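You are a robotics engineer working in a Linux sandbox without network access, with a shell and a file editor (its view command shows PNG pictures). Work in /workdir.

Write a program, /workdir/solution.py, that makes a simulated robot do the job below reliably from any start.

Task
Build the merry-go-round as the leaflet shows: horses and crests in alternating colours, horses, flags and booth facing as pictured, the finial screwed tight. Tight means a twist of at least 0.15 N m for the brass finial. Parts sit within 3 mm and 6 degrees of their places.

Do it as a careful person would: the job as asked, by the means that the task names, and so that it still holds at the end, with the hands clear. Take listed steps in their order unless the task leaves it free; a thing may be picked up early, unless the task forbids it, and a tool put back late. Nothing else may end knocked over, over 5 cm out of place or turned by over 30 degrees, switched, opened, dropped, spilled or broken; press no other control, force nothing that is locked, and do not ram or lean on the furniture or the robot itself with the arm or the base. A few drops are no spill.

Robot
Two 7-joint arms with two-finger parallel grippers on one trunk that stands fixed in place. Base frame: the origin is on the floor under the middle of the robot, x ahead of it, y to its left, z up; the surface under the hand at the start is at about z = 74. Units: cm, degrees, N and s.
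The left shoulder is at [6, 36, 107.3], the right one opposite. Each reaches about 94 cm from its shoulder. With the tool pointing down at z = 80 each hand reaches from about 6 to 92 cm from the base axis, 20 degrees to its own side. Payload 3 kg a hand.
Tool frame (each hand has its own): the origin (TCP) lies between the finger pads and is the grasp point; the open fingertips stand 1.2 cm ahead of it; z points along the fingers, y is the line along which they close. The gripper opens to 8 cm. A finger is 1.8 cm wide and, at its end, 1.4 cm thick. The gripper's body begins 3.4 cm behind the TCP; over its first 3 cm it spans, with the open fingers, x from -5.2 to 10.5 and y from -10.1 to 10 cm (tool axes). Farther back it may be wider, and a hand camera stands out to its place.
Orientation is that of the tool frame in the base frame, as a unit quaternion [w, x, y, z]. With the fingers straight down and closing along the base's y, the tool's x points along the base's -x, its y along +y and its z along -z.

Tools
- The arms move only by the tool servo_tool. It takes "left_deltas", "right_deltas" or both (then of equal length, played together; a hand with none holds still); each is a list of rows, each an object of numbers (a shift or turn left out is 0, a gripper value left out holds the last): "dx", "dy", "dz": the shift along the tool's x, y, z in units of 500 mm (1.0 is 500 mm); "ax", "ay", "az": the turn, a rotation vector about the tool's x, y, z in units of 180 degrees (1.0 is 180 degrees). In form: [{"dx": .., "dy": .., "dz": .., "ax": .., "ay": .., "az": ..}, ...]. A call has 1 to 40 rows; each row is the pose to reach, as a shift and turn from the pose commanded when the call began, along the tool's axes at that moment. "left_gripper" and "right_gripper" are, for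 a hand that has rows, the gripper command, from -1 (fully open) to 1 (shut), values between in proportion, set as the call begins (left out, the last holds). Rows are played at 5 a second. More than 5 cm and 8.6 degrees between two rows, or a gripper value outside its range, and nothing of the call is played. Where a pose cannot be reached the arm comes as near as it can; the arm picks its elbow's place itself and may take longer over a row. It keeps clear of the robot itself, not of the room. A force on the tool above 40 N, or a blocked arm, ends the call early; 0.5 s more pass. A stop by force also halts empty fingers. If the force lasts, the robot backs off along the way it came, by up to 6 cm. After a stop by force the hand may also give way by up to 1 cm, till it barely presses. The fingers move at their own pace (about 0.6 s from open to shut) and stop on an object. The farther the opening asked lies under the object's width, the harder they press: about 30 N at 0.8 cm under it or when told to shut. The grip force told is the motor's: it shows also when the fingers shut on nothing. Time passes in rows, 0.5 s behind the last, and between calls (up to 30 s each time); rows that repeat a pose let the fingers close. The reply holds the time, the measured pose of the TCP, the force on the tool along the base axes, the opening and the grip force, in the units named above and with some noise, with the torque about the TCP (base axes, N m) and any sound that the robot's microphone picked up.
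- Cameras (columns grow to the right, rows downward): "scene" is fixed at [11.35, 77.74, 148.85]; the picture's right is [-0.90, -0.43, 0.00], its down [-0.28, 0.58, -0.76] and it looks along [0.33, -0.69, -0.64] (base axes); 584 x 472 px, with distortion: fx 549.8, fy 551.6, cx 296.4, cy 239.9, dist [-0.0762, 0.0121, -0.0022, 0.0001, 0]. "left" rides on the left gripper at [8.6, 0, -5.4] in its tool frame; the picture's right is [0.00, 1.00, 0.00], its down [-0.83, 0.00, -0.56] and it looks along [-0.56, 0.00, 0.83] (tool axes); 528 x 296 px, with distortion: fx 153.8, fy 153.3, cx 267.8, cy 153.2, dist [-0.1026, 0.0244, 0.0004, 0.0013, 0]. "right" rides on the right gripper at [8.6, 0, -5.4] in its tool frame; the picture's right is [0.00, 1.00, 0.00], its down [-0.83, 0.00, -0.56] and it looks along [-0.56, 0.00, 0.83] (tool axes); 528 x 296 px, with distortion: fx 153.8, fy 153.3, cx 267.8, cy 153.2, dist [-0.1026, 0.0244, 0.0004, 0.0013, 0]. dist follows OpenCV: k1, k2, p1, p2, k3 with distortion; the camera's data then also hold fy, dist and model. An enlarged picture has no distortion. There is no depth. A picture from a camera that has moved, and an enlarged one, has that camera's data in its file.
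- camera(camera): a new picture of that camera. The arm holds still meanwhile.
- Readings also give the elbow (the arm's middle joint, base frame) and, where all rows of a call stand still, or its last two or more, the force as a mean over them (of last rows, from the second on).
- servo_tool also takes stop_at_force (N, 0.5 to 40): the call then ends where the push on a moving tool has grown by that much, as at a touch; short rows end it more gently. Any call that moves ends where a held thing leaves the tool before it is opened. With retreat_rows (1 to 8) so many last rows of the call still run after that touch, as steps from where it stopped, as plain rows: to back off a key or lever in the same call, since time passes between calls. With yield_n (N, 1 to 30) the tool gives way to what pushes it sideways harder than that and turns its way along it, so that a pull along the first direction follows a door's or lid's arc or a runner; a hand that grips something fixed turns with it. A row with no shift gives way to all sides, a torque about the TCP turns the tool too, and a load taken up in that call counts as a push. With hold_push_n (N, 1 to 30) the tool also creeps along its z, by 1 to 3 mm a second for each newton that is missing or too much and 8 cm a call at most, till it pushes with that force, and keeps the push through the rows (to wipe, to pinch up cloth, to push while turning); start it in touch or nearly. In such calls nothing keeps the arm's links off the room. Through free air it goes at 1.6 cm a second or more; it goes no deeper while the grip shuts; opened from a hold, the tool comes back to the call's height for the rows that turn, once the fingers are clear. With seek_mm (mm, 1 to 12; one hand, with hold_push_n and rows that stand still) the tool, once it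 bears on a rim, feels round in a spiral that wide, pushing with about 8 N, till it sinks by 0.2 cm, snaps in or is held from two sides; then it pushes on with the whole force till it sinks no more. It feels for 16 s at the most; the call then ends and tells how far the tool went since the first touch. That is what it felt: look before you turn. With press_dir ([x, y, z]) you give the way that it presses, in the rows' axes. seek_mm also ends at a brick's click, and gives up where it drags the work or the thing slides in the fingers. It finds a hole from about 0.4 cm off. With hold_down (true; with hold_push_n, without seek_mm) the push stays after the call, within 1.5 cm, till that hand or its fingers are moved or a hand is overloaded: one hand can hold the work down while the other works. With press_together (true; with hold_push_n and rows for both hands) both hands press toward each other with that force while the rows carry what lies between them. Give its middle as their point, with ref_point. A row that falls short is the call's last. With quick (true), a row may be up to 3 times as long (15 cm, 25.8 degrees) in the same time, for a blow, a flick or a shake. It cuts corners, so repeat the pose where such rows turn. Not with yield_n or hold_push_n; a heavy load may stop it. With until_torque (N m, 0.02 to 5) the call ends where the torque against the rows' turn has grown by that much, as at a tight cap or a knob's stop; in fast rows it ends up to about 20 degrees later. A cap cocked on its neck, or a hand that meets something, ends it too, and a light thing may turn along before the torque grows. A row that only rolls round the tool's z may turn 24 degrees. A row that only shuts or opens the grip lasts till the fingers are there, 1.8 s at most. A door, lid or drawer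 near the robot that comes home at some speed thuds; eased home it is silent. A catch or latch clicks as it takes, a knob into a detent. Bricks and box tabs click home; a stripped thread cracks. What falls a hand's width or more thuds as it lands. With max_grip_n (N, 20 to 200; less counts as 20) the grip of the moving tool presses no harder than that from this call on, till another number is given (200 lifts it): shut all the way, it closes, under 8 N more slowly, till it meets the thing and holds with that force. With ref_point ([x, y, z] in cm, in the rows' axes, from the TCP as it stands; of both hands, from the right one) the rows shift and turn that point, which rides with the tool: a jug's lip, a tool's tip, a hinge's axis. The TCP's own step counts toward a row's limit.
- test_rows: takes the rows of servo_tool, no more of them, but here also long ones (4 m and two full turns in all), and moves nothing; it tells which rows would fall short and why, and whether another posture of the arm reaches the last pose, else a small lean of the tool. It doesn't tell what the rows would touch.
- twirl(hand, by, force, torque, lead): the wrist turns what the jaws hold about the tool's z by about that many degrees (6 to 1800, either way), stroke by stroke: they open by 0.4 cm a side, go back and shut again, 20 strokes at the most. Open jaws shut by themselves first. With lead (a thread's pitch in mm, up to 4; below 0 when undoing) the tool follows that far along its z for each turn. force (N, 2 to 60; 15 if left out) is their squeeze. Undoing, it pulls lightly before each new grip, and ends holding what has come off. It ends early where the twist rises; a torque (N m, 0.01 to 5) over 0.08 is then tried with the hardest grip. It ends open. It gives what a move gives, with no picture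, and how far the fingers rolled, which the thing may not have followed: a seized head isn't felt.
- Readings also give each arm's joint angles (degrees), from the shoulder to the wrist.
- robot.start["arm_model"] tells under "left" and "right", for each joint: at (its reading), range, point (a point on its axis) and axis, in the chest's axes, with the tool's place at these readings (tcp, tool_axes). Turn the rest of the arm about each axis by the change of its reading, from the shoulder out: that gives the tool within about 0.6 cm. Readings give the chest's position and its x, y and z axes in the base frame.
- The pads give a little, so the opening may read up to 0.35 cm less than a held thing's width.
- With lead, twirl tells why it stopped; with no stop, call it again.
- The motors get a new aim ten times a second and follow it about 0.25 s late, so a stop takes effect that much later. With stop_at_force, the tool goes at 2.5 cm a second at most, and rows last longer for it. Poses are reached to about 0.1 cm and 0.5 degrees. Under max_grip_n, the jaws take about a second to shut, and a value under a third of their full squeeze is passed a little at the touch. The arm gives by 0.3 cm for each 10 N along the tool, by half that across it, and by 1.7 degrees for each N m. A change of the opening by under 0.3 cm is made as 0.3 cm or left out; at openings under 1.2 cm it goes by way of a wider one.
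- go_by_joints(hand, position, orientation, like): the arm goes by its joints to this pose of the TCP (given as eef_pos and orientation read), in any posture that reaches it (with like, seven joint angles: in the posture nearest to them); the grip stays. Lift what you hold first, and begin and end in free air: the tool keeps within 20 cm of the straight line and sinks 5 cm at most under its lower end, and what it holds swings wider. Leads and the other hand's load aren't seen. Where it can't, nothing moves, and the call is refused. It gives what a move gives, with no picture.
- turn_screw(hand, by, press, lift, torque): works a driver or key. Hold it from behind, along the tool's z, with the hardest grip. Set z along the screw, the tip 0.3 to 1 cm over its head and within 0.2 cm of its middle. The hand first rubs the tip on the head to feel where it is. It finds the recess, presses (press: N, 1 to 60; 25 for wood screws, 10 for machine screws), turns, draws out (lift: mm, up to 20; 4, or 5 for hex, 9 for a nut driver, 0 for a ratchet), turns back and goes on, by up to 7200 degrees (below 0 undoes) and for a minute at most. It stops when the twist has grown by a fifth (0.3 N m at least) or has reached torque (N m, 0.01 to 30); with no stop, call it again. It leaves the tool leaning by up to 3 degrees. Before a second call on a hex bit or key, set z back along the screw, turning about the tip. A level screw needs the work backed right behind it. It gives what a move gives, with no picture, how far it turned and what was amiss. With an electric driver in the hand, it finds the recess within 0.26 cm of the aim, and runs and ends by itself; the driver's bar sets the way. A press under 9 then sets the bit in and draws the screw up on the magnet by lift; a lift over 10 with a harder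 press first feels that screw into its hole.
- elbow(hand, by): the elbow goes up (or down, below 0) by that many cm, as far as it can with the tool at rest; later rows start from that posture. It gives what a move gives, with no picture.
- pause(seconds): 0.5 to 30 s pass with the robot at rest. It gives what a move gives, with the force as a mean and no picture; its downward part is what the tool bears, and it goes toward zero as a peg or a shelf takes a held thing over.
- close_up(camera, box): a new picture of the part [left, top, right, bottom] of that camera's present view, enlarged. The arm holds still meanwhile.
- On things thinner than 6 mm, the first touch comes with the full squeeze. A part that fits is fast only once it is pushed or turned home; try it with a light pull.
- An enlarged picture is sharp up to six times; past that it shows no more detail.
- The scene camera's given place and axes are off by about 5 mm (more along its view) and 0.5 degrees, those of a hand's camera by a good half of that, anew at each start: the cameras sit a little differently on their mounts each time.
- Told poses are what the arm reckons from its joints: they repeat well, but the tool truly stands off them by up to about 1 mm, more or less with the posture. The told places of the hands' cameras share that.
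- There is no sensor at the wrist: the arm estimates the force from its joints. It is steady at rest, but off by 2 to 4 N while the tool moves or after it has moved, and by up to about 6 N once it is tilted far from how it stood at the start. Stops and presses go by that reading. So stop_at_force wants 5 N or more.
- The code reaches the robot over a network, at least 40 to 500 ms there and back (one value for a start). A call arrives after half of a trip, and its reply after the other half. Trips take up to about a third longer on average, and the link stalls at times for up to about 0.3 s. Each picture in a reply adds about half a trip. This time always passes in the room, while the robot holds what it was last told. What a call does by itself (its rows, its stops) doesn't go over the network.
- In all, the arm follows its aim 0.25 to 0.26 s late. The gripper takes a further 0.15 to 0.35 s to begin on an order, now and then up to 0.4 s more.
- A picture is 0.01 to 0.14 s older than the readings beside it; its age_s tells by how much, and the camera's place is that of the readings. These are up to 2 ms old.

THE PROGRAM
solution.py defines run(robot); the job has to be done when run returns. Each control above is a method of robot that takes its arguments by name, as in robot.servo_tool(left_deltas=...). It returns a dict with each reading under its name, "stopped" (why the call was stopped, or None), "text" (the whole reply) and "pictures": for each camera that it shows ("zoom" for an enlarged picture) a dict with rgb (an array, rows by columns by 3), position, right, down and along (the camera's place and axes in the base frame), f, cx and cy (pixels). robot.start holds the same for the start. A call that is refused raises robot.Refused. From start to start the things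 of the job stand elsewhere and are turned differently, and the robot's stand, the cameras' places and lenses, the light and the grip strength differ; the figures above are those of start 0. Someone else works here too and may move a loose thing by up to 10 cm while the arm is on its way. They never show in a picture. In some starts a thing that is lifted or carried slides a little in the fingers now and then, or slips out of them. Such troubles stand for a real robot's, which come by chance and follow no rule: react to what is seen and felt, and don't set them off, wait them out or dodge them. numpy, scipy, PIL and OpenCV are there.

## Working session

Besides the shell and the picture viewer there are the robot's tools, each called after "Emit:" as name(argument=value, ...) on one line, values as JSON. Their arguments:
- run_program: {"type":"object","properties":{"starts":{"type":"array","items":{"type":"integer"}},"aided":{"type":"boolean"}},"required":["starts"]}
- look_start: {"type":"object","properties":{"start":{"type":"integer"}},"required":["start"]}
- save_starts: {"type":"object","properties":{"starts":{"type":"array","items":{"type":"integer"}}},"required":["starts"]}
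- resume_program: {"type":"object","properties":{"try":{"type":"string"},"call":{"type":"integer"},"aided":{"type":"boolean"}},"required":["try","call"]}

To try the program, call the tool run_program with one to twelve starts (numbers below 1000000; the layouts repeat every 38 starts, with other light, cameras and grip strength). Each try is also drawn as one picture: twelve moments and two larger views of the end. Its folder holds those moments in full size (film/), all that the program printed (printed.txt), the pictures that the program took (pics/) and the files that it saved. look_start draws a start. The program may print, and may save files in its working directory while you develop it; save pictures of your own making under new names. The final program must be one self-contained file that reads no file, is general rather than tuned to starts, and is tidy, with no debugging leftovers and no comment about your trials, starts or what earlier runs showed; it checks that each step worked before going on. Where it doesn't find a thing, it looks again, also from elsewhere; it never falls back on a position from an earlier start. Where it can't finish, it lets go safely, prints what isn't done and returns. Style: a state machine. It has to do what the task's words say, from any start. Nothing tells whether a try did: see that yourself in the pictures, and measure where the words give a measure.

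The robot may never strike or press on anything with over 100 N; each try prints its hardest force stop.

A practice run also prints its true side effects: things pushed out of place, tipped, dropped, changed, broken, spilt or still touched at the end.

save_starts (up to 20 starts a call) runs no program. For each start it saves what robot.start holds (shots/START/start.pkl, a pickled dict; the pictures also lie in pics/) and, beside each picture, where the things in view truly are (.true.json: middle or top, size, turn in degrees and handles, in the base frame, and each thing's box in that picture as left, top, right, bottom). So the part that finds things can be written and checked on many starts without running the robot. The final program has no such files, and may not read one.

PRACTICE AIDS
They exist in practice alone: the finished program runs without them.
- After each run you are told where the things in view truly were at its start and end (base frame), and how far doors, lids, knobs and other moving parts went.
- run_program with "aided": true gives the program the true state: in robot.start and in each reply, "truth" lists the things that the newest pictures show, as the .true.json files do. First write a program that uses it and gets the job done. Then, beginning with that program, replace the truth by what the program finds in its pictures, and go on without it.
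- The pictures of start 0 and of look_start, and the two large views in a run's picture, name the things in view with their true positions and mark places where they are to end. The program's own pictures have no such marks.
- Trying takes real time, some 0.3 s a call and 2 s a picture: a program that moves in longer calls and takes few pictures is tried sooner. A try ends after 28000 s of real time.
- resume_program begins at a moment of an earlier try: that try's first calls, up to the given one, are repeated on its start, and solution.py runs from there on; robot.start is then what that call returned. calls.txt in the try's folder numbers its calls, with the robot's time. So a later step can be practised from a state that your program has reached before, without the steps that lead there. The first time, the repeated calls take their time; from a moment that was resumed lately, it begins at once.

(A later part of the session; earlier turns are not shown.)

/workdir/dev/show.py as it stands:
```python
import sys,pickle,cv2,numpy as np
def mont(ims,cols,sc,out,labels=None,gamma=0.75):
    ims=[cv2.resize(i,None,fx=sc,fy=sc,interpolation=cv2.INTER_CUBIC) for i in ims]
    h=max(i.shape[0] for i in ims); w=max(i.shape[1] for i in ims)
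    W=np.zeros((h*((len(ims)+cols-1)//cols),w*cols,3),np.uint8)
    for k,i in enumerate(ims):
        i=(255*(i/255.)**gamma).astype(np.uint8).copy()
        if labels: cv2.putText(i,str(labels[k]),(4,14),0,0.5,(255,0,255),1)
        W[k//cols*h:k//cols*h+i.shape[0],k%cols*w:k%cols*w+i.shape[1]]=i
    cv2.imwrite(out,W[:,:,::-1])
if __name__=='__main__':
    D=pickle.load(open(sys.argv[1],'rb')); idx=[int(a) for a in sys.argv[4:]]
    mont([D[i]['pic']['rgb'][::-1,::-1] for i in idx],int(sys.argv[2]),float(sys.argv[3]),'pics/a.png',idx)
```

```bash
cd /workdir; cat src/60_job.py
```

```text
# ---------------------------------------------------------------- the job

class State(Enum):
    FIND_PLINTH = auto()
    CALIBRATE = auto()
    SURVEY = auto()
    SEARCH = auto()
    PLAN = auto()
    APPROACH = auto()
    GRASP = auto()
    LIFT = auto()
    CARRY = auto()
    ALIGN = auto()
    INSERT = auto()
    SCREW = auto()
    REGRIP = auto()
    PUT_BACK = auto()
    RELEASE = auto()
    CHECK = auto()
    INSPECT = auto()
    FINISH = auto()
    DONE = auto()


# By how much a held part may be off, in the tool's axes: as it was gripped, and after it has slid.
GRIPPED = (0.08, 0.03, 0.08, 0.5, 1.0, 1.0)
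SLID = (0.4, 0.05, 0.4, 1.0, 8.0, 2.0)
# The play of a part in its seat, and how it may stand there when it has just been let go.
SEATED = (0.05, 0.05, 0.05, 0.5, 0.5, 2.0)
LET_GO = (0.15, 0.15, 0.15, 4.0, 2.5, 3.0)
# Where a camera looks at the table from, as (distance, yaw, lean), the best stands first.
STANDS = [(38, -50, 10), (40, 0, 14), (38, 50, 10), (30, 0, -12), (34, 100, 0), (34, -100, 0),
          (32, 40, -15), (32, -40, -15), (34, -150, -5)]
MOST_ATTEMPTS = 12
PITCH, STROKE, MOST_STROKES = 0.1, 240, 18


class Job:
    def __init__(self, robot):
        self.robot, readings = robot, dict(robot.start)
        self.arms = {name: Arm(robot, name, readings) for name in SIDE}
        self.world = World(74.0)
        self.plinth = Seat(PLINTH, np.eye(4), entry=0.0)
        self.seats = leaflet_seats(self.plinth)
        self.move = None         # the move under way
        self.failed = []         # arms and grips that came to nothing
        self.missing = []        # the kinds to search for, each with the place to begin
        self.is_tight = False

    def run(self):
        state = State.FIND_PLINTH
        while state is not State.DONE:
            try:
                state = getattr(self, state.name.lower())()
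            except self.robot.Refused as refusal:
                print("refused:", refusal)
                state = State.DONE if state is State.FINISH else State.FINISH
        self.report()

    def report(self):
        undone = [seat.kind.name for seat in self.seats if seat.thing is None or seat.is_off]
        print("Not done: " + ", ".join(undone) if undone else "The merry-go-round is built and its finial is tight.")

    # ---- getting about

    def load_of(self, arm):
        return next((thing for thing in self.world.things if thing.carrier is arm), None)

    def travel(self, arm, goal, gap=None):
        """Takes a hand to a pose by a clear route, with the other arm out of the way."""
        for other in self.arms.values():
            if other is not arm:
                self.park(other)
        return self.fly(arm, goal, gap)

    def fly(self, arm, goal, gap=None):
        route = find_route(self.world, arm, goal, max(arm.gap, gap or 0), self.load_of(arm))
        return route is not None and not arm.play(route, gap)

    def park(self, arm, posture=None):
        """Takes an arm to its rest, and there into a given posture or out of a wound-up one."""
        pose = rest_pose(arm)
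        if (near(arm.aim, pose, 1, 5) or self.fly(arm, pose)) and (posture is not None or is_wound_up(arm)):
            posture = rest_postures(arm)[0] if posture is None else posture
            with suppress(self.robot.Refused):
                arm.act("go_by_joints", position=pose[:3, 3].tolist(), orientation=[0, 0, 1, 0], like=posture.tolist())

    def visit(self, arm, stands, count, gap=None):
        """Takes a hand to the first so many of these poses that are free and in reach, one by one."""
        load = self.load_of(arm)
        room = Room(self.world, [load])
        return islice((stand for stand in stands
                       if room.of_both(stand, 8.0, load) > 1.5 and self.travel(arm, stand, gap)), count)

    def look_round(self, arm, centre, reach, count):
        """Enlarged and wide pictures, by turns, of the table round a centre."""
        stands = [viewpoint(centre, distance, yaw * SIDE[arm.name], lean) for distance, yaw, lean in STANDS]
        square = centre + grid((-reach, reach), (-reach, reach), (0,))
        return [view for _ in self.visit(arm, stands, count, 8.0)
                for view in (arm.look_closely(square, 1.0), arm.look())]

    def look_down_on(self, arm, thing):
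        """One more picture of a thing, from above and from another side."""
        stands = [viewpoint(thing.middle, distance, yaw_of(arm.aim) - 180 + side)
                  for distance, side in product((18, 24, 30), (35, -35, 80, -80))]
        return [arm.look_closely(thing.skin, 1.6) for _ in self.visit(arm, stands, 1)]

    def arm_for(self, point):
        return self.arms["left" if point[1] > self.plinth.thing.middle[1] else "right"]

    # ---- finding things

    def find_plinth(self):
        self.plinth.attempts += 1
        pictures, ahead, found = self.robot.start["pictures"], np.array([60, 0, self.world.table]), []
        if not self.world.things:
            views = [scene_view(pictures["scene"])] + [arm.view_of(pictures[name]) for name, arm in self.arms.items()]
            found = self.world.gather([PLINTH], 1, views, ahead, 35)
        self.world.things = found
        for arm in self.arms.values():
            found = found or self.world.gather([PLINTH], 1, self.look_round(arm, ahead + (0, 0, 8), 24, 3), ahead, 35)
        if not found or self.plinth.attempts > 3:
            return State.FINISH
        self.plinth.thing = found[0]
        self.world.add(LEAFLET, standing(*(found[0].middle[:2] + (17, 0)), self.world.table, -90))
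        return State.CALIBRATE

    def calibrate(self):
        """Finds, by the plinth and the finger pads, how each camera sits and how it tints colours."""
        world, plinth = self.world, self.plinth.thing
        for name, arm in self.arms.items():
            stands = [viewpoint(plinth.middle, 24, yaw * SIDE[name]) for yaw in (55, -10, -85, 20, -45, 100, -130)]
            views = [arm.look_closely(plinth.skin, 1.1) for _ in self.visit(arm, stands, 3, 5.0)]
            pads = arm.look_closely(carry(arm.pose, pad_shape(arm.gap).ends))
            mount, found = find_mount(world, plinth, views, pads)
            if not found.is_sure:
                return State.FIND_PLINTH
            plinth.pose = standing(*found.pose[:3, 3], yaw_of(found.pose))
            arm.mount, arm.cast, world.table = mount, find_cast(views, plinth), found.pose[2, 3]
        return State.SURVEY

    def survey(self):
        """Finds the leaflet, and on both sides of the plinth the mat with the parts."""
        world, middle = self.world, self.plinth.thing.middle
        centres = {name: np.array([middle[0] - 1, middle[1] + 30 * side, world.table]) for name, side in SIDE.items()}
        views = {name: self.look_round(self.arms[name], centres[name], 16, 4) for name in ("right", "left")}
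        leaflet = world.all_of(LEAFLET)[0]
        world.locate(leaflet, views["left"][1::2] + views["right"][1::2],
                     (3, 5, 0.2, 0.3, 0.3, 7), [shift(2) @ leaflet.pose], tries=6)
        for name, centre in centres.items():
            for kinds, count in KIT[name]:
                if len(world.gather(kinds, count, views[name], centre, 12 if MAT in kinds else 25)) < count:
                    self.missing.append((kinds[0], centre))
            world.find_clutter(views[name], centre, 36)
        return State.PLAN

    def search(self):
        """Looks for the parts of one form: where one was last, and from there on all over the table."""
        world, plinth, (kind, last) = self.world, self.plinth.thing, self.missing.pop(0)
        centres = sorted((plinth.middle + (-2, y, 0) for y in (0, 29, -29, 54, -54)), key=lambda other: norm(other - last))
        for x, y, _ in [last, *centres]:
            centre = np.array([x, y, world.table])
            views = self.look_round(self.arm_for(centre), centre, 14, 4)
            if abs(y - plinth.middle[1]) > 45:
                world.find_clutter(views, centre, 18)
            if world.find_again(plinth, views) if kind is PLINTH else world.take_stock(kind, views, centre):
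                break
        return State.PLAN

    def lose(self, thing):
        self.missing.append((thing.kind, thing.middle))
        return State.SEARCH

    # ---- choosing the next move

    def free(self, kind):
        return [thing for thing in self.world.all_of(kind) if thing.carrier is None]

    def next_seat(self):
        """The first empty seat, after counting in each part that has been seen to sit in its own."""
        for seat in self.seats:
            for thing in self.free(seat.kind):
                if seat.thing is None and seat.holds(thing.pose) and (seat.kind is not FINIAL or self.is_tight):
                    seat.take(thing)
            if seat.thing is None:
                return seat
        return None

    def plan(self):
        if self.missing:
            return State.SEARCH
        seat, plinth = self.next_seat(), self.plinth.thing
        if (seat is None or seat.kind is COLUMN) and any(other.thing and other.is_new for other in self.seats):
            return State.INSPECT
        if seat is None or seat.attempts >= MOST_ATTEMPTS:
            return State.FINISH
        seat.attempts += 1
        planner, self.move = Planner(self.world, self.arms.values(), self.failed), None
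        if seat is self.seats[0] and seat.attempts < 3 and not planner.is_handy(plinth):
            self.move = planner.choose([plinth], planner.handy_places(plinth))
        things = self.free(seat.kind)
        strays = [thing for thing in things if norm((thing.middle - plinth.middle)[:2]) < 12]
        self.move = self.move or planner.move_to(seat, strays) or planner.move_to(seat, things)
        if self.move:
            return State.APPROACH
        seat.attempts += 2
        self.failed, self.missing = [], [(seat.kind, things[0].middle if things else plinth.middle)]
        return State.SEARCH

    # ---- picking a part up

    def approach(self):
        """Hovers over the part and makes sure of what and where it is."""
        move, world = self.move, self.world
        arm, thing = move.arm, move.thing
        thing.pose = move.start
        if move.posture is not None:
            self.park(arm, move.posture)
        if not self.travel(arm, drawn_back(move.pick, HOVER), move.wide):
            self.failed.append((arm, move.pick))
            return State.PLAN
        move.views = [arm.look_closely(thing.skin, 1.3)]
        if is_low(move.views[0]):
            move.views += self.look_down_on(arm, thing)
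        if not world.locate(thing, move.views, ROUGH, thing.kind.mistakable(thing.pose)).is_fair:
            return self.lose(thing)
        thing.kind = world.recognise(thing.kind, thing.pose, move.views, [thing])
        if thing.kind is not move.seat.kind or not near(move.start, thing.pose, 0.5, 6):
            return State.PLAN
        move.start = thing.pose
        return State.GRASP if len(move.views) == 1 or self.travel(arm, drawn_back(move.pick, HOVER)) else State.PLAN

    def grasp(self):
        move, world = self.move, self.world
        arm, thing, pick = move.arm, move.thing, move.pick
        arm.move(drawn_back(pick, 3), pick, step=0.5, stop_at_force=8)
        views = [arm.look_closely(thing.skin)]
        if near(arm.pose, pick, 0.25, 2) and world.locate(thing, views, CLOSE).is_fair:
            if is_low(views[0]):
                world.locate(thing, views + move.views, CLOSE)
            holder = world.holder_of(thing)
            if holder and tilt_of(thing.pose) < 3:
                holder.pose = standing(*thing.pose[:3, 3], yaw_of(thing.pose))
            if self.take_hold():
                is_on_stud = thing.kind is FINIAL and move.seat.base and apart(thing.pose, move.seat.pose)[0] < 0.7
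                return State.SCREW if is_on_stud else State.LIFT
            arm.set_gap(move.wide)
        arm.move(drawn_back(pick, HOVER), step=1.0)
        return State.PLAN

    def take_hold(self):
        """Shuts the fingers, which draw the part into their middle; tells whether they hold it."""
        move, arm, thing = self.move, self.move.arm, self.move.thing
        arm.set_gap(0.0)
        if abs(arm.gap - move.grip.width + 0.12) > 0.3:
            return False
        offset = untwist(inv(move.grip.pose) @ inv(thing.pose) @ arm.pose) * (1, 0, 1, 0, 1, 0)
        move.held = inv(move.grip.pose @ twist(offset))
        thing.carrier, thing.local = arm, move.held
        return True

    def is_held(self):
        return self.move.arm.gap > self.move.grip.width - 0.35

    def find_in_hand(self, views):
        """Measures the held part anew; tells whether it is seen there."""
        move, thing = self.move, self.move.thing
        thing.local, options = move.held, {"frame": views[-1].tool @ shift(z=0.4), "poses": [move.arm.pose @ move.held]}
        found = self.world.locate(thing, views, GRIPPED, **options)
        if found.edges < 0.72:
            slid = self.world.locate(thing, views, SLID, keep=False, **options)
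            if slid.is_fair and slid.edges > found.edges + 0.07:
                found, thing.pose = slid, slid.pose
        if not near(move.held, thing.local, 0.2, 3):
            move.held = thing.local
        return found.is_fair and self.is_held()

    def lift(self):
        arm, thing = self.move.arm, self.move.thing
        arm.move(raised(arm.aim, 1.2), step=0.3)
        arm.move(raised(arm.aim, 1.8), step=0.8)
        return State.CARRY if self.find_in_hand([arm.look_closely(thing.skin)]) else State.PUT_BACK

    # ---- bringing it to its seat

    def over_seat(self, height):
        """The tool's pose that holds the part so high above its seat."""
        return raised(self.move.seat.pose, height) @ inv(self.move.thing.local)

    def height(self):
        return self.move.thing.pose[2, 3] - self.move.seat.pose[2, 3]

    def find_base(self, views):
        """Measures the carousel or the holder as a whole, and then the part that bears the seat."""
        base = self.move.seat.base.thing
        root = base.root
        level = standing(*root.pose[:2, 3], self.world.level(root.middle), yaw_of(root.pose))
        fits = [self.world.locate(root, views, CLOSE, [level], frame=level)]
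        if len(self.world.group(root)) > 1:
            fits.append(self.world.locate(base, views, SEATED, alone=base is root))
        if root.kind is PLINTH and not best(fits).is_fair and not self.missing:
            self.lose(root)
        return best(fits).is_fair

    def carry(self):
        """A wide part hides its seat from the camera, so that is looked at from both sides first."""
        arm, thing, seat = self.move.arm, self.move.thing, self.move.seat
        if seat.base and thing.kind in DISCS:
            above = self.over_seat(seat.entry + 6)
            sides = sorted((-16, 16), key=lambda side: apart(above @ shift(y=side), arm.aim))
            stands = [above @ shift(x, side, z) for x, z in ((-3, 0), (3, -5)) for side in sides]
            views = [arm.look_closely(ball(seat.pose[:3, 3], 6), 1.0) for _ in self.visit(arm, stands, 2)]
            if not self.find_base(views):
                return State.PUT_BACK
        arrived = self.is_held() and self.travel(arm, self.over_seat(seat.entry + 2.5))
        return State.ALIGN if arrived else State.PUT_BACK

    def align(self):
        arm, thing, seat = self.move.arm, self.move.thing, self.move.seat
        if thing.kind is FINIAL and seat.base:
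            back = self.wind_back()
            self.move.held = thing.local = thing.local @ turn(z=-back)
        for height in (seat.entry + 0.6, seat.entry + 0.3):
            views = [arm.look_closely(np.r_[thing.skin, ball(seat.pose[:3, 3], 4)], 1.0)]
            if not self.find_in_hand(views) or seat.base and thing.kind not in DISCS and not self.find_base(views):
                return State.PUT_BACK
            arm.move(self.over_seat(height), step=0.5, angle=3, stop_at_force=8)
        return State.INSERT

    def push_down(self):
        """Lowers the part, going on from wherever a bevel has nudged it, until it is home or stuck."""
        arm, last = self.move.arm, np.inf
        while 0.12 < self.height() < last - 0.08:
            last = self.height()
            arm.move(raised(arm.aim, -last - 0.1), step=0.15, stop_at_force=8)

    def insert(self):
        move, arm, seat = self.move, self.move.arm, self.move.seat
        self.push_down()
        if move.thing.kind is FINIAL and seat.base:
            return State.SCREW
        if self.height() > 0.25 and seat.base:
            arm.play([arm.aim] * 3, hold_push_n=9, seek_mm=3, press_dir=(-arm.aim[2, :3]).tolist())
            self.push_down()
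        if self.height() < 0.35:
            return State.RELEASE
        move.misses += 1
        arm.move(self.over_seat(seat.entry + 2.5), step=0.5)
        return State.CARRY if move.misses < 3 else State.PUT_BACK

    def put_back(self):
        """Gives up a move: the part goes back to where it was taken, unless it has left the fingers."""
        move, arm, thing = self.move, self.move.arm, self.move.thing
        if self.is_held():
            self.failed.append((arm, move.pick))
            move.seat = Seat(thing.kind, move.start)
            self.travel(arm, self.over_seat(move.seat.entry + 1))
        if self.is_held():
            self.push_down()
            return State.RELEASE
        thing.pass_to(None)
        arm.set_gap(move.ajar)
        return self.lose(thing)

    def release(self):
        arm = self.move.arm
        self.move.thing.pass_to(None)
        arm.set_gap(self.move.ajar)
        arm.move(drawn_back(arm.aim, 2), drawn_back(arm.aim, HOVER), step=1.0)
        return State.CHECK

    def check(self):
        """Measures how the part has come to rest; where that is in doubt, also from above."""
        arm, thing, seat = self.move.arm, self.move.thing, self.move.seat
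        views = [arm.look_closely(np.r_[thing.skin, ball(seat.pose[:3, 3], 4)], 1.1)]
        for again in (False, True):
            if again:
                views += self.look_down_on(arm, thing)
            if seat.base:
                self.find_base(views)
                found = self.world.locate(thing, views, LET_GO, seat.either_way, frame=seat.pose, tries=4)
            else:
                upright = standing(*seat.pose[:3, 3], yaw_of(seat.pose))
                found = self.world.locate(thing, views, ROUGH, [seat.pose if lies(seat.pose) else upright])
            if found.is_fair and seat.holds(thing.pose):
                break
        return State.PLAN if found.is_fair else self.lose(thing)

    # ---- the finial

    def wind_back(self):
        """Rolls the wrist back far enough for a stroke; tells by how much."""
        arm = self.move.arm
        back = float(np.clip(arm.joints[6] - arm.chain.range[6, 1] + 30 + STROKE, 1, 300))
        for _ in range(2):
            arm.play([arm.aim @ turn(z=-back / 2 * min(row / 8, 1)) for row in range(1, 10)])
        return back

    def wind(self, by, **options):
        """Turns the finial about its axis, following the thread."""
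        arm, axis = self.move.arm, shift(*self.move.thing.pose[:3, 3])
        angles = np.r_[np.linspace(0, by, int(abs(by) / 8) + 2)[1:], by]
        return arm.play([axis @ standing(0, 0, -PITCH * angle / 360, -angle) @ inv(axis) @ arm.aim
                         for angle in angles], **options)

    def fingers_slide(self):
        """Whether the finial's ribs stay behind as the shut fingers turn on a little."""
        arm, thing = self.move.arm, self.move.thing
        before = arm.look_closely(thing.skin)
        self.wind(4)
        return rib_shift(before, arm.look_closely(thing.skin), thing.local) > 2.2

    def screw(self):
        """One stroke. The shut fingers slide on the finial only at well over the twist that is asked for."""
        move = self.move
        move.strokes += 1
        resists = self.wind(STROKE, until_torque=0.45) or self.height() < 0.2 and self.fingers_slide()
        move.slides = move.slides + 1 if resists else 0
        if not self.is_held():
            return State.PUT_BACK
        if move.slides >= 2 and self.height() < 0.2:
            self.is_tight = True
            self.wind(-2.5)      # the column goes back to the middle of its play
            return State.RELEASE
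        if move.slides < 4 and move.strokes < MOST_STROKES:
            return State.REGRIP
        move.arm.act("twirl", by=-1800, lead=-10 * PITCH)
        move.strokes = move.slides = 0
        move.misses += 1
        return State.LIFT if move.arm.gap < move.grip.width + 0.2 and move.misses < 3 else State.RELEASE

    def regrip(self):
        move, arm, thing = self.move, self.move.arm, self.move.thing
        thing.pass_to(None)
        arm.set_gap(move.ajar)
        self.wind_back()
        views = [arm.look_closely(np.r_[thing.skin, ball(move.seat.pose[:3, 3], 4)], 1.0)]
        self.find_base(views)
        if self.world.locate(thing, views, CLOSE).is_fair:
            thing.pose = standing(*thing.pose[:3, 3], yaw_of(arm.aim @ inv(move.grip.pose)))
            arm.move(thing.pose @ move.grip.pose, step=0.2)
            if self.take_hold():
                return State.SCREW
        return State.RELEASE

    # ---- the end

    def inspect(self):
        """Looks the carousel over from several sides; a part that is off and can be taken out is put in anew."""
        world, plinth = self.world, self.plinth.thing
        skin = np.concatenate([thing.skin for thing in world.group(plinth)])
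        middle = (skin.min(0) + skin.max(0)) / 2
        arm = self.move.arm
        stands = [viewpoint(middle, distance, yaw, lean) for distance, lean in ((26, 25), (30, 10))
                  for yaw in (-70 * SIDE[arm.name], 0, 70 * SIDE[arm.name])]
        views = [arm.look_closely(skin, 1.05) for _ in self.visit(arm, stands, 3)]
        world.locate(plinth, views, CLOSE)
        for base in dict.fromkeys(seat.base.thing for seat in self.seats if seat.thing and seat.is_new):
            world.locate(base, views, SEATED, alone=base is plinth)
        for seat in self.seats:
            if seat.thing is None or not seat.is_new:
                continue
            thing, seat.is_new = seat.thing, False
            found = world.locate(thing, views, LET_GO, seat.either_way, frame=seat.pose, alone=True, keep=False)
            seat.is_off = found.support > 60 and not (found.is_fair and seat.holds(found.pose, 0.3, 6))
            if seat.is_off and thing.kind is not FINIAL and world.group(thing) == [thing]:
                thing.pass_to(None)
                thing.pose = found.pose
                seat.thing, seat.is_off, seat.is_new = None, False, True
                return self.lose(thing)
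        return State.PLAN

    def finish(self):
        """Sets down whatever is still held, and takes both hands clear."""
        for arm in self.arms.values():
            load = self.load_of(arm)
            if load:
                arm.move(raised(arm.aim, self.world.table - load.skin[:, 2].min()), step=0.5, stop_at_force=8)
                self.release()
        for arm in self.arms.values():
            self.park(arm)
        return State.DONE


def run(robot):
    Job(robot).run()
```

```bash
cd /workdir; cat dev/tail.py; cat dev/an.sh; cat dev/mv.py; cat dev/st.py; cat dev/ed.py; cat dev/h2.py; ls dev; ls runs | tail -20
```

```text
# ======================= development harness
import pickle, time, os, io, traceback
np.set_printoptions(precision=2,suppress=True,linewidth=200)
LOGF=open('log.txt','w',buffering=1)
def log(*a): print(*a,file=LOGF)
KINDS={k.name:k for k in [MAT,LEAFLET,HORSE_HOLDER,CREST_HOLDER,FLAG_HOLDER,PLINTH,PLATFORM,DECK,CANOPY,COLUMN,*HORSES,*CRESTS,FINIAL,BOOTH,FLAG]}
LAST=['']
class Proxy:
    def __init__(s,robot): s.r=robot; s.n=0; s.start=robot.start; s.Refused=robot.Refused; s.truth=robot.start.get('truth')
    def __getattr__(s,name):
        f=getattr(s.r,name)
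        def g(**k):
            s.n+=1
            try: r=f(**k)
            except s.Refused as e:
                log('  #%d %s REFUSED %s'%(s.n,name,e)); raise
            if r.get('truth'): s.truth=r['truth']
            LAST[0]=r.get('text','')
            if name not in('camera','close_up','test_rows'):
                h=k.get('hand') or ('left' if 'left_deltas' in k else 'right')
                log('  #%d %s %s rows %d t %.0f pos'%(s.n,name,h[0],len(k.get(h+'_deltas',[])),r.get('clock',0)),np.array(r[h+'_eef_pos']),'F',np.array(r[h+'_force']).round(1),'gap',r[h+'_finger_gap'],'gf',r[h+'_grip_force'],'J',np.array(r[h+'_joint angles']).round().astype(int),('STOP '+str(r['stopped'])) if r['stopped'] else '',' '.join(l for l in r['text'].split('\n') if not l.startswith(('left_','right_','clock','chest')))[:300] if (name!='servo_tool' or r['stopped'] or 'sound' in r['text']) else '')
            return r
        return g
class Pk(pickle.Pickler):
    def persistent_id(s,o):
        if isinstance(o,Kind): return ('k',o.name)
        if isinstance(o,Proxy): return ('r',0)
        if isinstance(o,State): return ('s',o.name)
        if isinstance(o,type) and globals().get(o.__name__) is o: return ('c',o.__name__)
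def unpickle(path,robot):
    class U(pickle.Unpickler):
        def persistent_load(s,p): return {'k':lambda:KINDS[p[1]],'r':lambda:robot,'s':lambda:State[p[1]],'c':lambda:globals()[p[1]]}[p[0]]()
    return U(open(path,'rb')).load()
NV=[0]; JOB=[None]
_view_of=Arm.view_of
def view_of(self,picture):
    v=_view_of(self,picture); v.n=self.robot.n if self.robot.n else -1-(self.name=='right')
    pic={k:picture[k] for k in ('f','fy','cx','cy','dist') if k in picture}
    with open('views.pkl','ab') as f: pickle.dump(dict(n=v.n,hand=self.name,pic=pic,png=cv2.imencode('.png',v.rgb)[1],tool=v.tool,gap=v.gap,mount=v.mount,cast=v.cast,joints=self.joints,truth=self.robot.truth),f)
    return v
Arm.view_of=view_of
TN={'plinth':'plinth','platform':'platform','horse':'horse','column':'column','deck':'deck','crest':'crest','finial':'finial','booth':'booth','flag':'flag','canopy':'canopy'}
def versus(thing):
    T=[t for t in (JOB[0].robot.truth or []) if thing.kind.name.split()[-1] in t['name']]
    if not T: return ''
    t=min(T,key=lambda t:norm(thing.middle-t['centre']))
    return 'TRUE err %s yaw %.1f tilt %s'%(thing.middle-t['centre'],wrap(yaw_of(thing.pose)-t['yaw'],thing.kind.period),t.get('tilt'))
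_locate=World.locate
def locate(self,thing,views,spread,poses=None,**o):
    before=thing.pose; t=time.process_time(); f=_locate(self,thing,views,spread,poses,**o)
    fr=o.get('frame'); fr=shift(*thing.middle) if fr is None else fr
    log('    fit %-11s v%s s%.2f e %.2f p %.2f n %4.0f%s'%(thing.kind.name,[v.n for v in views],spread[0],f.edges,f.paint,f.support,'' if f.is_fair else ' BAD'),'d',untwist(inv(fr)@f.pose@inv(before)@fr) if f.pose is not None else None,versus(thing),'%.1fs'%(time.process_time()-t))
    with open('fits.pkl','ab') as g: pickle.dump(dict(views=[v.n for v in views],kind=thing.kind.name,before=before,pose=f.pose,world=[(x.kind.name,x.pose,x.rides_on(thing)) for x in self.things]),g)
    return f
World.locate=locate
_gather=World.gather
def gather(self,kinds,count,views,centre,reach):
    t=time.process_time(); got=_gather(self,kinds,count,views,centre,reach)
    log('  gather',kinds[0].name,'%d/%d'%(len(got),count),'%.0fs'%(time.process_time()-t))
    for g in got: log('      ',g.kind.name,g.middle,'yaw %.0f tilt %.0f'%(yaw_of(g.pose),tilt_of(g.pose)),versus(g))
    return got
World.gather=gather
_find_route=find_route
_cf=Arm.can_follow
def can_follow(self,poses):
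    r=_cf(self,poses)
    if not r: log("  CANT follow",len(poses),LAST[0][:260].replace("\n"," "))
    return r
Arm.can_follow=can_follow
def find_route(world,arm,goal,gap,load=None):
    r=_find_route(world,arm,goal,gap,load)
    if r is None: log('  NO ROUTE',arm.name,goal[:3,3],'yaw %.0f tilt %.0f'%(wrap(yaw_of(goal)-180),180-tilt_of(goal)))
    return r
_rib=rib_shift
def rib_shift(*a):
    r=_rib(*a); log('  ribs %.1f height %.2f'%(r,JOB[0].height())); return r
_fm=find_mount
def find_mount(*a):
    m,f=_fm(*a); log('  mount',untwist(inv(MOUNT)@m),'e %.2f p %.2f'%(f.edges,f.paint)); return m,f
def run(robot):
    px=Proxy(robot); cfg=eval(open('/workdir/dev/cfg.txt').read())
    if cfg.get('resume'):
        job,state,px.n=unpickle(cfg['resume'],px)
        for arm in job.arms.values(): arm.readings.update(robot.start)
        for k,v in vars(Job(Proxy(type('R',(),dict(start={**job.arms['left'].readings,'pictures':{n:a.lens for n,a in job.arms.items()}},Refused=None))))).items(): job.__dict__.setdefault(k,v)
    else: job,state=Job(px),State.FIND_PLINTH
    JOB[0]=job; os.makedirs('st',exist_ok=True); t0=time.time()
    try:
        if cfg.get('hook'): exec(open(cfg['hook']).read(),globals()); state=hook(job,state)
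        while state is not State.DONE:
            for arm in job.arms.values():
                for k in ('pictures','truth','text'): arm.readings.pop(k,None)
                arm.lens={**arm.lens,'rgb':np.broadcast_to(np.uint8(0),arm.lens['rgb'].shape)}
            if state in (State.PLAN,State.ALIGN,State.SCREW,State.SEARCH,State.INSPECT,State.CARRY,State.PUT_BACK,State.SURVEY):
                with open('st/%04d_%s.pkl'%(px.n,state.name),'wb') as f: vs=job.move and job.move.views; job.move and setattr(job.move,'views',[]); Pk(f).dump((job,state,px.n)); job.move and setattr(job.move,'views',vs)
            if state.name==cfg.get('until') or sum(s.thing is not None for s in job.seats)>=cfg.get('seats',99) or time.time()-t0>cfg.get('limit',2400): break
            m=job.move; t=time.process_time()
            log('%s call %d real %.0f'%(state.name,px.n,time.time()-t0),*(() if state is not State.APPROACH else (m.thing.kind.name,m.arm.name,'seat' if m.seat in job.seats else 'REST','at',m.thing.middle,'yaws %.0f %.0f leans %.0f %.0f cost %.2f %s'%(wrap(yaw_of(m.pick)-180),wrap(yaw_of(m.place)-180),180-tilt_of(m.pick),180-tilt_of(m.place),m.cost,m.posture))))
            state=getattr(job,state.name.lower())()
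    except Exception:
        log(traceback.format_exc()); print('CRASH',traceback.format_exc()[-300:])
    job.report(); print('seated',sum(s.thing is not None for s in job.seats),'attempts',''.join('%x'%s.attempts for s in job.seats),'calls',px.n,'real %.0f cpu %.0f'%(time.time()-t0,time.process_time()))
#!/bin/bash
# anomalies only: an.sh RUN [width] [lines]
python /workdir/dev/sl.py $1 | grep -v ':$' | sed -E 's/( <cant>){2,}/ <cant>+/g; s/ <INS #[0-9]+ STOP[^>]*>//g; s/(white|brown|blue|teal|upper) //g' | grep -v ':$' | grep -v 'horse.*no route' | cut -c1-${2:-230} | head -${3:-40}
"""python mv.py RUN:n[r] ... -> pics/a.png ; crops to the last fitted thing with 'c'"""
from vf import *
ims=[]; cache={}
for a in sys.argv[1:]:
    r,n=a.split(':'); r=r if '_' in r else glob.glob('/workdir/runs/*_start'+r)[-1].split('/')[-1]
    if r not in cache: cache={r:(getviews(r),list(many(rdir(r)+'/fits.pkl')))}
    V,F=cache[r]; k=int(n.rstrip('rb')); k=min(V,key=lambda q:abs(q-k)); v=asview(V[k]); fs=[f for f in F if k in f['views']]; items=[]
    if fs and not n.endswith('r'): items=[(KINDS[q].shape,p) for q,p,_ in fs[-1]['world'] if q not in('mat','leaflet')]
    cover=np.concatenate([carry(p,s.triangles) for s,p in items]+[carry(v.tool,hand_triangles(v.gap))])
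    ims.append(overlay(v,items,1.2 if len(sys.argv)>5 else 1.6,cover)[::-1,::-1])
mont(ims,3 if len(ims)>4 else min(len(ims),2),1,'/workdir/pics/a.png',sys.argv[1:])
import sys; sys.path.insert(0,'/workdir/dev')
import lib; from vf import *
def loadstate(r,n):
    path=glob.glob(rdir(r)+'/st/%04d_*.pkl'%n)[0]
    class U(pickle.Unpickler):
        def persistent_load(s,p): return {'k':lambda:KINDS[p[1]],'r':lambda:None,'s':lambda:State[p[1]],'c':lambda:getattr(lib,p[1])}[p[0]]()
    job=U(open(path,'rb')).load()[0]
    for a in job.arms.values():
        tool,points,_=a.chain.forward(a.chain.at); a.chain.shoulder,a.chain.wrist=points[1],carry(inv(tool),points[4])
    return job
def why(job,room,tool,gap):
    out=[]
    for t in job.world.things+['clutter']:
        w=World(job.world.table); w.things=job.world.all_of(MAT)
        if t=='clutter': w.clutter=job.world.clutter
        else: w.things=w.things+[t]
        try: c=Room(w).of_hand(tool,gap)
        except Exception: continue
        if c<0.6: out.append((t if t=='clutter' else t.kind.name,round(c,2)))
    return out
def show(m,t):
    if m is None: return 'NONE %.0fs'%(time.time()-t)
    return '%s %s%s y%.0f>%.0f l%.0f>%.0f c%.1f %.0fs'%(m.thing.kind.name,m.arm.name[0],'' if m.posture is None else '@%d'%m.posture[0],wrap(yaw_of(m.pick)-180),wrap(yaw_of(m.place)-180),180-tilt_of(m.pick),180-tilt_of(m.place),m.cost,time.time()-t)
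def dryrun(job,quiet=False):
    W=job.world; out=[]
    def goto(m):
        a=m.arm
        if m.posture is not None: a.aim=rest_pose(a); j=m.posture
        else: j=a.joints
        p=Path([a.aim],[j]).on_to(a.chain,raised(m.pick,10),m.pick,raised(m.pick,10),raised(m.place,10),m.place,drawn_back(m.place,6))
        for o in job.arms.values():
            o.aim=rest_pose(o); o.readings[o.name+'_joint angles']=rest_postures(o)[0]
        if p: a.aim=p.poses[-1]; a.readings[a.name+'_joint angles']=p.postures[-1]
    pl=job.plinth.thing
    P=Planner(W,job.arms.values(),[])
    if job.seats[0].thing is None and not P.is_handy(pl):
        t=time.time(); m=P.choose([pl],P.handy_places(pl)); 
        if not quiet or m is None or m.cost>4: out.append(show(m,t))
        if m: goto(m); o=pl.middle; pl.pose=m.seat.pose; out.append('by %s s%.0f'%((pl.middle-o)[:2].round().astype(int),P.stretch(pl.pose)))
    for seat in job.seats:
        for k in range(4):
            if seat.thing is not None: break
            t=time.time(); P=Planner(W,job.arms.values(),[])
            th=[x for x in W.all_of(seat.kind) if x.carrier is None]
            m=P.move_to(seat,th)
            if not quiet or m is None or m.seat is not seat or m.cost>4.5 or time.time()-t>8: out.append(('' if m is None or m.seat is seat else 'REST%d '%tilt_of(m.seat.pose))+(seat.kind.name+' ' if m is None else '')+show(m,t))
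            if m is not None: goto(m)
            if m is None or m.seat is seat or k==3:
                x=m.thing if m else th[0] if th else W.add(seat.kind,seat.pose); x.pose=seat.pose; x.pass_to(seat.base.thing); seat.thing=x
            else: m.thing.pose=m.seat.pose if tilt_of(m.seat.pose)>45 else standing(*m.seat.pose[:2,3],W.level(m.seat.pose[:3,3]),yaw_of(m.seat.pose))
    return out
def sub(f,a,b):
    f='/workdir/src/'+[x for x in __import__('os').listdir('/workdir/src') if x.startswith(str(f))][0]
    s=open(f).read(); assert s.count(a)==1,(s.count(a),a); open(f,'w').write(s.replace(a,b))
def between_(f,a,b,new):
    f='/workdir/src/'+[x for x in __import__('os').listdir('/workdir/src') if x.startswith(str(f))][0]
    s=open(f).read(); i=s.index(a); j=s.index(b,i+1); open(f,'w').write(s[:i]+new+s[j:])
def hook(job,state):
    old=Proxy.__getattr__; seen=[0]
    def can(self,poses):
        ps=poses[::-1 - len(poses) // 40][::-1]
        r=self.robot.test_rows(**self.rows(ps)); ok='every row is in reach' in r
        if not ok and seen[0]<3:
            seen[0]+=1; js=self.chain.trace(poses,self.joints)
            log('TEST',len(poses),len(ps),r['text'][:700]); log('\n'.join('   %s y%.0f %s'%(p[:3,3].round(),wrap(yaw_of(p)-180),j.round()) for p,j in list(zip(poses,js))[::4]))
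        return True
    Arm.can_follow=can
    return state
60_job_v1.py
an.sh
b1.py
b2.py
b3.py
b4.py
b5.py
b6.py
c1.py
cfg.txt
dr.py
e1.py
e2.py
e3.py
e4.py
e5.py
ed.py
f1.py
f2.py
f3.py
h1.py
h2.py
lib.py
m1.py
m10.py
m11.py
m12.py
m13.py
m14.py
m15.py
m2.py
m3.py
m4.py
m5.py
m6.py
m7.py
m8.py
m9.py
mont.py
mv.py
p1.py
p2.py
p3.py
p4.py
p5.py
p6.py
p7.py
p8.py
pre.py
sf.py
show.py
sl.py
st.py
t1.py
t2.py
t3.py
t4.py
t5.py
t6.py
tail.py
tail0.py
vf.py
x1.py
x2.py
xp.py
026_start48
026_start50
026_start52
026_start54
026_start57
026_start59
026_start60
027_start76
027_start78
027_start79
027_start81
027_start84
027_start85
027_start86
027_start90
027_start92
027_start96
027_start97
027_start98
028_start79
```

```bash
cd /workdir; for r in 85 84; do echo == $r; awk '/^APPROACH.*booth/{f=1} f' runs/027_start$r/log.txt | grep -E '^(APPROACH|GRASP|LIFT|PUT_BACK|SEARCH|RELEASE|CHECK)|fit booth|STOP|NO ROUTE|CANT' | cut -c1-190 | head -34; done
```

```text
== 85
APPROACH call 692 real 1554 booth right seat at [ 45.24 -27.81  77.06] yaws 75 2 leans 25 25 cost 6.11 None
    fit booth       v[695, 698] s0.60 e 0.87 p 0.80 n  582 d [ 0.18  0.08  0.05  0.29 -0.39 -0.32]  0.5s
GRASP call 700 real 1564
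    fit booth       v[702] s0.20 e 0.93 p 0.63 n  291 d [-0.01  0.03 -0.03 -0.19  0.04  0.2 ]  0.1s
    fit booth       v[702, 695, 698] s0.20 e 0.81 p 0.77 n  879 d [ 0.01 -0.02  0.01  0.22 -0.02 -0.36]  0.1s
APPROACH call 705 real 1576 booth right seat at [ 45.42 -27.71  77.08] yaws 74 2 leans 25 25 cost 6.11 None
    fit booth       v[708, 711] s0.60 e 0.89 p 0.81 n  573 d [-0.01  0.16  0.   -0.42  0.08  2.71]  0.5s
GRASP call 713 real 1583
    fit booth       v[715] s0.20 e 0.94 p 0.67 n  297 d [-0.    0.05  0.   -0.04 -0.01 -0.1 ]  0.1s
    fit booth       v[715, 708, 711] s0.20 e 0.86 p 0.75 n  870 d [-0.   -0.06  0.   -0.15 -0.07 -0.22]  0.1s
APPROACH call 718 real 1593 booth right seat at [ 45.41 -27.56  77.09] yaws 77 2 leans 25 25 cost 6.11 None
    fit booth       v[721, 724] s0.60 e 0.83 p 0.77 n  582 d [ 0.42  0.15  0.01  0.02  0.12 -3.47]  0.5s
GRASP call 726 real 1600
    fit booth       v[728] s0.20 e 0.96 p 0.64 n  297 d [-0.01  0.08 -0.02  0.23 -0.05  0.09]  0.1s
    fit booth       v[728, 721, 724] s0.20 e 0.72 p 0.73 n  878 d [-0.01 -0.04  0.01  0.13  0.03 -0.28]  0.1s
APPROACH call 731 real 1610 booth right seat at [ 45.8  -27.35  77.09] yaws 73 2 leans 25 25 cost 6.10 None
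    fit booth       v[734, 737] s0.60 e 0.88 p 0.81 n  573 d [ 0.02  0.13  0.02 -0.02  0.02  0.2 ]  0.5s
GRASP call 739 real 1616
    fit booth       v[741] s0.20 e 0.96 p 0.64 n  299 d [ 0.01  0.07 -0.02  0.01 -0.11 -0.06]  0.1s
    fit booth       v[741, 734, 737] s0.20 e 0.89 p 0.77 n  871 d [-0.01 -0.05  0.01  0.14  0.06 -0.06]  0.1s
APPROACH call 744 real 1626 booth right seat at [ 45.82 -27.2   77.1 ] yaws 73 2 leans 25 25 cost 6.10 None
    fit booth       v[747, 750] s0.60 e 0.85 p 0.81 n  584 d [-0.02  0.13  0.01 -0.72 -0.07  0.01]  0.5s
GRASP call 752 real 1633
    fit booth       v[754] s0.20 e 0.95 p 0.48 n  308 d [ 0.01  0.07 -0.03  0.25  0.08  0.32]  0.1s
    fit booth       v[754, 747, 750] s0.20 e 0.89 p 0.70 n  890 d [-0.   -0.04  0.02  0.43 -0.12 -0.36]  0.1s
APPROACH call 757 real 1643 booth right seat at [ 45.81 -27.04  77.1 ] yaws 73 2 leans 25 25 cost 6.10 None
    fit booth       v[760, 763] s0.60 e 0.81 p 0.81 n  579 d [ 0.14  0.18  0.02 -0.33  0.25  0.69]  0.5s
GRASP call 765 real 1650
    fit booth       v[767] s0.20 e 0.96 p 0.58 n  296 d [-0.01  0.09 -0.03  0.11 -0.15 -0.11]  0.1s
    fit booth       v[767, 760, 763] s0.20 e 0.73 p 0.74 n  876 d [ 0.   -0.06  0.03  0.5   0.42 -0.01]  0.1s
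APPROACH call 770 real 1662 booth right seat at [ 45.94 -26.83  77.12] yaws 73 2 leans 25 25 cost 6.10 None
    fit booth       v[773, 776] s0.60 e 0.87 p 0.82 n  578 d [ 0.2   0.17 -0.03 -0.67 -0.31 -0.73]  0.5s
GRASP call 778 real 1669
    fit booth       v[780] s0.20 e 0.88 p 0.63 n  296 d [ 0.    0.02 -0.02 -0.   -0.08  0.15]  0.1s
== 84
APPROACH call 789 real 1831 booth right REST at [ 52.45 -44.06  75.05] yaws -76 90 leans 28 60 cost 9.70 [-93.79 -43.92  69.27 139.27  44.67  67.31 -52.36]
    fit booth       v[795, 798] s0.60 e 0.86 p 0.73 n  514 d [ 0.04 -0.    0.01  1.61  0.19  0.51]  0.5s
GRASP call 800 real 1852
    fit booth       v[802] s0.20 e 0.88 p 0.99 n  416 d [ 0.05 -0.08 -0.02 -0.15 -0.13  0.24]  0.1s
    fit booth       v[802, 795, 798] s0.20 e 0.73 p 0.80 n  919 d [-0.03  0.04  0.01  0.01  0.08 -0.47]  0.1s
APPROACH call 805 real 1873 booth right REST at [ 52.51 -44.11  75.04] yaws -76 90 leans 27 60 cost 9.54 [-93.79 -43.92  69.27 139.27  44.67  67.31 -52.36]
    fit booth       v[811, 814] s0.60 e 0.75 p 0.69 n  504 d [-0.01  0.05  0.01  0.26  0.17  0.12]  0.6s
GRASP call 816 real 1890
    fit booth       v[818] s0.20 e 0.84 p 0.99 n  412 d [ 0.06 -0.08 -0.01 -0.31 -0.22  0.66]  0.1s
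    fit booth       v[818, 811, 814] s0.20 e 0.64 p 0.79 n  929 d [-0.02  0.02  0.   -0.03  0.08 -0.6 ]  0.1s
APPROACH call 821 real 1919 booth right REST at [ 52.53 -44.11  75.04] yaws -76 90 leans 27 60 cost 9.57 [-93.79 -43.92  69.27 139.27  44.67  67.31 -52.36]
    fit booth       v[827, 830] s0.60 e 0.84 p 0.69 n  515 d [ 0.06  0.02  0.03  0.28 -0.    0.18]  0.5s
GRASP call 832 real 1940
    fit booth       v[834] s0.20 e 0.88 p 0.99 n  411 d [ 0.02 -0.08 -0.05 -0.29 -0.12  0.48]  0.1s
    fit booth       v[834, 827, 830] s0.20 e 0.70 p 0.80 n  917 d [ 0.   -0.01 -0.   -0.02  0.01 -0.11]  0.1s
APPROACH call 837 real 1961 booth right REST at [ 52.61 -44.18  75.02] yaws -75 90 leans 27 60 cost 9.73 [-93.79 -43.92  69.27 139.27  44.67  67.31 -52.36]
    fit booth       v[843, 846] s0.60 e 0.74 p 0.75 n  518 d [ 0.    0.04  0.01  0.27  0.15 -0.32]  0.5s
GRASP call 848 real 1979
    fit booth       v[850] s0.20 e 0.87 p 0.96 n  421 d [ 0.01 -0.02  0.02 -0.23 -0.04  0.05]  0.1s
    fit booth       v[850, 843, 846] s0.20 e 0.72 p 0.79 n  941 d [-0.01  0.03  0.   -0.   -0.03  0.09]  0.1s
APPROACH call 853 real 2001 booth right REST at [ 52.61 -44.13  75.05] yaws -75 90 leans 27 60 cost 9.47 [-93.79 -43.92  69.27 139.27  44.67  67.31 -52.36]
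    fit booth       v[859, 862] s0.60 e 0.70 p 0.75 n  519 d [-0.02 -0.01 -0.    0.16  0.13 -0.23]  0.6s
GRASP call 864 real 2022
    fit booth       v[866] s0.20 e 0.88 p 0.95 n  405 d [ 0.01 -0.02  0.01 -0.18 -0.14  0.22]  0.1s
    fit booth       v[866, 859, 862] s0.20 e 0.73 p 0.80 n  924 d [-0.01  0.03  0.   -0.04 -0.01  0.1 ]  0.1s
APPROACH call 869 real 2045 booth right REST at [ 52.6  -44.14  75.07] yaws -75 90 leans 27 60 cost 9.32 [-93.79 -43.92  69.27 139.27  44.67  67.31 -52.36]
    fit booth       v[875, 878] s0.60 e 0.85 p 0.70 n  520 d [ 0.05  0.01 -0.01  0.4   0.1   0.9 ]  0.5s
GRASP call 880 real 2067
    fit booth       v[882] s0.20 e 0.88 p 0.99 n  412 d [ 0.05 -0.1  -0.01 -0.29 -0.08 -0.15]  0.1s
    fit booth       v[882, 875, 878] s0.20 e 0.66 p 0.78 n  936 d [-0.04  0.09  0.01 -0.05 -0.02 -0.07]  0.1s
APPROACH call 885 real 2091 booth right REST at [ 52.65 -44.14  75.06] yaws -75 90 leans 27 60 cost 9.38 [-93.79 -43.92  69.27 139.27  44.67  67.31 -52.36]
    fit booth       v[891, 894] s0.60 e 0.60 p 0.77 n  510 d [-0.05 -0.15 -0.04  0.12  0.1  -1.18]  0.7s
GRASP call 896 real 2112
    fit booth       v[898] s0.20 e 0.80 p 0.96 n  413 d [ 0.   -0.02  0.05  0.95  0.27  0.01]  0.1s
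```

```bash
cd /workdir; cat dev/vf.py dev/lib.py dev/sl.py
```

```text
"""view fits: python dev/vf.py RUN n1 n2 ... ; suffix r = raw, b = before pose"""
import sys; sys.path.insert(0,'/workdir/dev')
from lib import *
KINDS={k.name:k for k in [MAT,LEAFLET,HORSE_HOLDER,CREST_HOLDER,FLAG_HOLDER,PLINTH,PLATFORM,DECK,CANOPY,COLUMN,*HORSES,*CRESTS,FINIAL,BOOTH,FLAG]}
def many(path):
    with open(path,'rb') as f:
        while True:
            try: yield pickle.load(f)
            except EOFError: return
def rdir(r): return glob.glob('/workdir/runs/'+r+'*')[0] if not glob.glob('/workdir/runs/'+r) else '/workdir/runs/'+r
def getviews(r):
    out={}
    for d in many(rdir(r)+'/views.pkl'):
        out[d['n']]=d
    return out
def asview(d):
    v=View({**d['pic'],'rgb':cv2.imdecode(d['png'],1)},d['tool'],d['mount'],d['gap'],d['cast']); v.n=d['n']; return v
if __name__=='__main__':
    V=getviews(sys.argv[1]); F=list(many(rdir(sys.argv[1])+'/fits.pkl')); ims=[]
    for a in sys.argv[2:]:
        n=int(a.rstrip('rb')); v=asview(V[n]); fs=[f for f in F if n in f['views']]; items=[]
        if fs and not a.endswith('r'):
            items=[(KINDS[k].shape,p) for k,p,_ in fs[-1]['world'] if k not in('mat','leaflet')]
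        cover=np.concatenate([carry(p,s.triangles) for s,p in items]+[carry(v.tool,hand_triangles(v.gap))])
        ims.append(overlay(v,items,1.5,cover)[::-1,::-1])
    mont(ims,2 if len(ims)>1 else 1,1,'/workdir/pics/a.png',sys.argv[2:])
import glob,pickle,sys,json,time
src=''.join(open(f).read() for f in sorted(glob.glob('/workdir/src/*.py')))
open('/tmp/libsrc.py','w').write(src)
exec(compile(src,'/tmp/libsrc.py','exec'))
np.set_printoptions(precision=2,suppress=True,linewidth=200)
sys.path.insert(0,'/workdir/dev')
from show import mont
NOM=shift(8.6,0,-5.4)@turn(y=-34.2)@turn(z=90)
def campose(c):
    T=np.eye(4); M=np.c_[c['right'],c['down'],c['along']]; u,_,v=np.linalg.svd(M); T[:3,:3]=u@v; T[:3,3]=c['position']; return T
def M7():
    p=pickle.load(open('/workdir/data/plinth_final.pkl','rb'))
    return {h:NOM@twist(np.array([p[f'm{h}{i}'] for i in range(6)])) for h in ('left','right')}
def mkview(d,mount=None):
    if 'tool' in d: tool=d['tool'].copy()
    else:
        tool=campose(d['pic'])@inv(NOM); tool[:3,3]=d['p']
    return View(d['pic'],tool,MOUNT if mount is None else mount,d['gap'])
def overlay(view,items,sc=2,cover=None,colour=(0,255,255)):
    im=cv2.resize(view.rgb,None,fx=sc,fy=sc,interpolation=cv2.INTER_CUBIC)
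    for shape,pose in items:
        s=Sight(shape,pose,view,np.zeros((0,3,3)) if cover is None else cover,4.0/sc)
        for u in s.pixels:
            x,y=np.round((u+0.5)*sc-0.5).astype(int); im[y:y+1,x:x+1]=colour
    return im
class FakeRobot:
    def __init__(s,n): s.start=pickle.load(open(f'/workdir/shots/{n}/start.pkl','rb'))
def truth(n):
    out=[]
    for c in ('scene','left','right'):
        for t in json.load(open(f'/workdir/shots/{n}/pics/000_{c}.true.json'))['things']:
            if not any(u['centre']==t['centre'] for u in out): out.append(t)
    return out
def rundir(run):
    return glob.glob(f'/workdir/runs/{run[0]:03d}_start{run[1]}')[0] if isinstance(run,tuple) else glob.glob(f'/workdir/runs/{run:03d}_*')[0]
def loadviews(run):
    d=rundir(run); out=[]
    for r in pickle.load(open(d+'/views.pkl','rb')):
        v=View({**r['pic'],'rgb':cv2.imdecode(r['png'],1)},r['tool'],r['mount'],r['gap'],r.get('cast',(0,0))); v.hand=r['hand']; v.joints=r['joints']; out.append(v)
    return out
"""short log: python dev/sl.py RUNGLOB [v]"""
import sys,re,glob
for d in sorted(glob.glob('/workdir/runs/'+sys.argv[1]+'*')):
    print('==',d.split('/')[-1]); out=''; state=''
    for l in open(d+'/log.txt'):
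        l=l.rstrip(); w=l.split()
        if not w: continue
        if re.match(r'[A-Z_]+ call',l):
            state=w[0]
            if state=='APPROACH':
                if out: print(out)
                m=re.match(r'APPROACH call (\d+) real (\d+) (.*) (left|right) (seat|REST) at \[(.*)\] yaws (\S+) (\S+) leans (\S+) (\S+)',l)
                out='#%s %s %s%s y%s>%s'%(m[1],m[3],m[4][0],' REST' if m[5]=='REST' else '',m[7],m[8])+(' l%s>%s'%(m[9],m[10]) if max(float(m[9]),float(m[10]))>3 else '')+':'
            elif state not in('PLAN','GRASP','CARRY','ALIGN','INSERT','RELEASE','CHECK','SURVEY','CALIBRATE','LIFT','REGRIP','SCREW'): out+=' '+state
            continue
        if w[0]=='fit':
            m=re.search(r'fit (.*?) +v\[(.*?)\] s(\S+) e (\S+) p (\S+) n +(\d+)( BAD)? d (\[.*?\]|None)',l)
            dd=[float(x) for x in m[8].strip('[]').split()] if m[8]!='None' else [0]*6
            big=max(map(abs,dd[:3]))>0.2 or max(map(abs,dd[3:]))>2.5
            t=re.search(r'TRUE err \[(.*?)\] yaw (\S+)',l); off=t and (max(abs(float(x)) for x in t[1].split())>0.2 or abs(float(t[2]))>2)
            if m[1]!='leaflet' and (float(m[4])<(0.5 if m[1] in ('plinth','canopy','finial','flag') or state=='INSPECT' else 0.62) or m[7] or (big and not (m[1]=='finial' and max(map(abs,dd[:5]))<3)) or off): out+=' [%s %s v%s e%s p%s%s%s%s]'%(state[:3],m[1].split()[-1],m[2].split(',')[-1].strip(),m[4],m[5],m[7] or '',' d'+re.sub(' +',' ',m[8]) if big else '',' TRUE '+re.sub(' +',' ',t[1])+' y'+t[2] if off else '')
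        elif w[0]=='gather':
            a,b=w[-2].split('/')
            if a!=b or state=='SEARCH': out+=' {%s %s}'%(w[-3],w[-2])
        elif w[0][0]=='#':
            if 'STOP' in l: out+=' <%s %s STOP %s>'%(state[:3],w[0],l.split('STOP')[1][:int(sys.argv[2]) if len(sys.argv)>2 else 14].strip())
            elif 'REFUSED' in l: out+=' <'+l.strip()[:200]+'>'
            elif re.search('sound|thud|heard',l): out+=' <%s sound>'%w[0]
        elif w[0]=='ribs': out+=' r%s/%s'%(w[1],w[3])
        elif w[0]=='mount': out+=' m'+w[-3]
        elif w[0]=='CANT': out+=' <cant>'
        elif w[0]=='NO': out+=' <%s no route>'%state[:3]
        elif 'tilt' in l and l.startswith('       '):
            m=re.search(r'tilt (\d+)',l)
            if int(m[1])>3 or state=='SEARCH': out+=' (%s)'%re.sub(' +',' ',l.split('TRUE')[0].strip())
        else: out+='\n'+l[:200]
    print(out)
```

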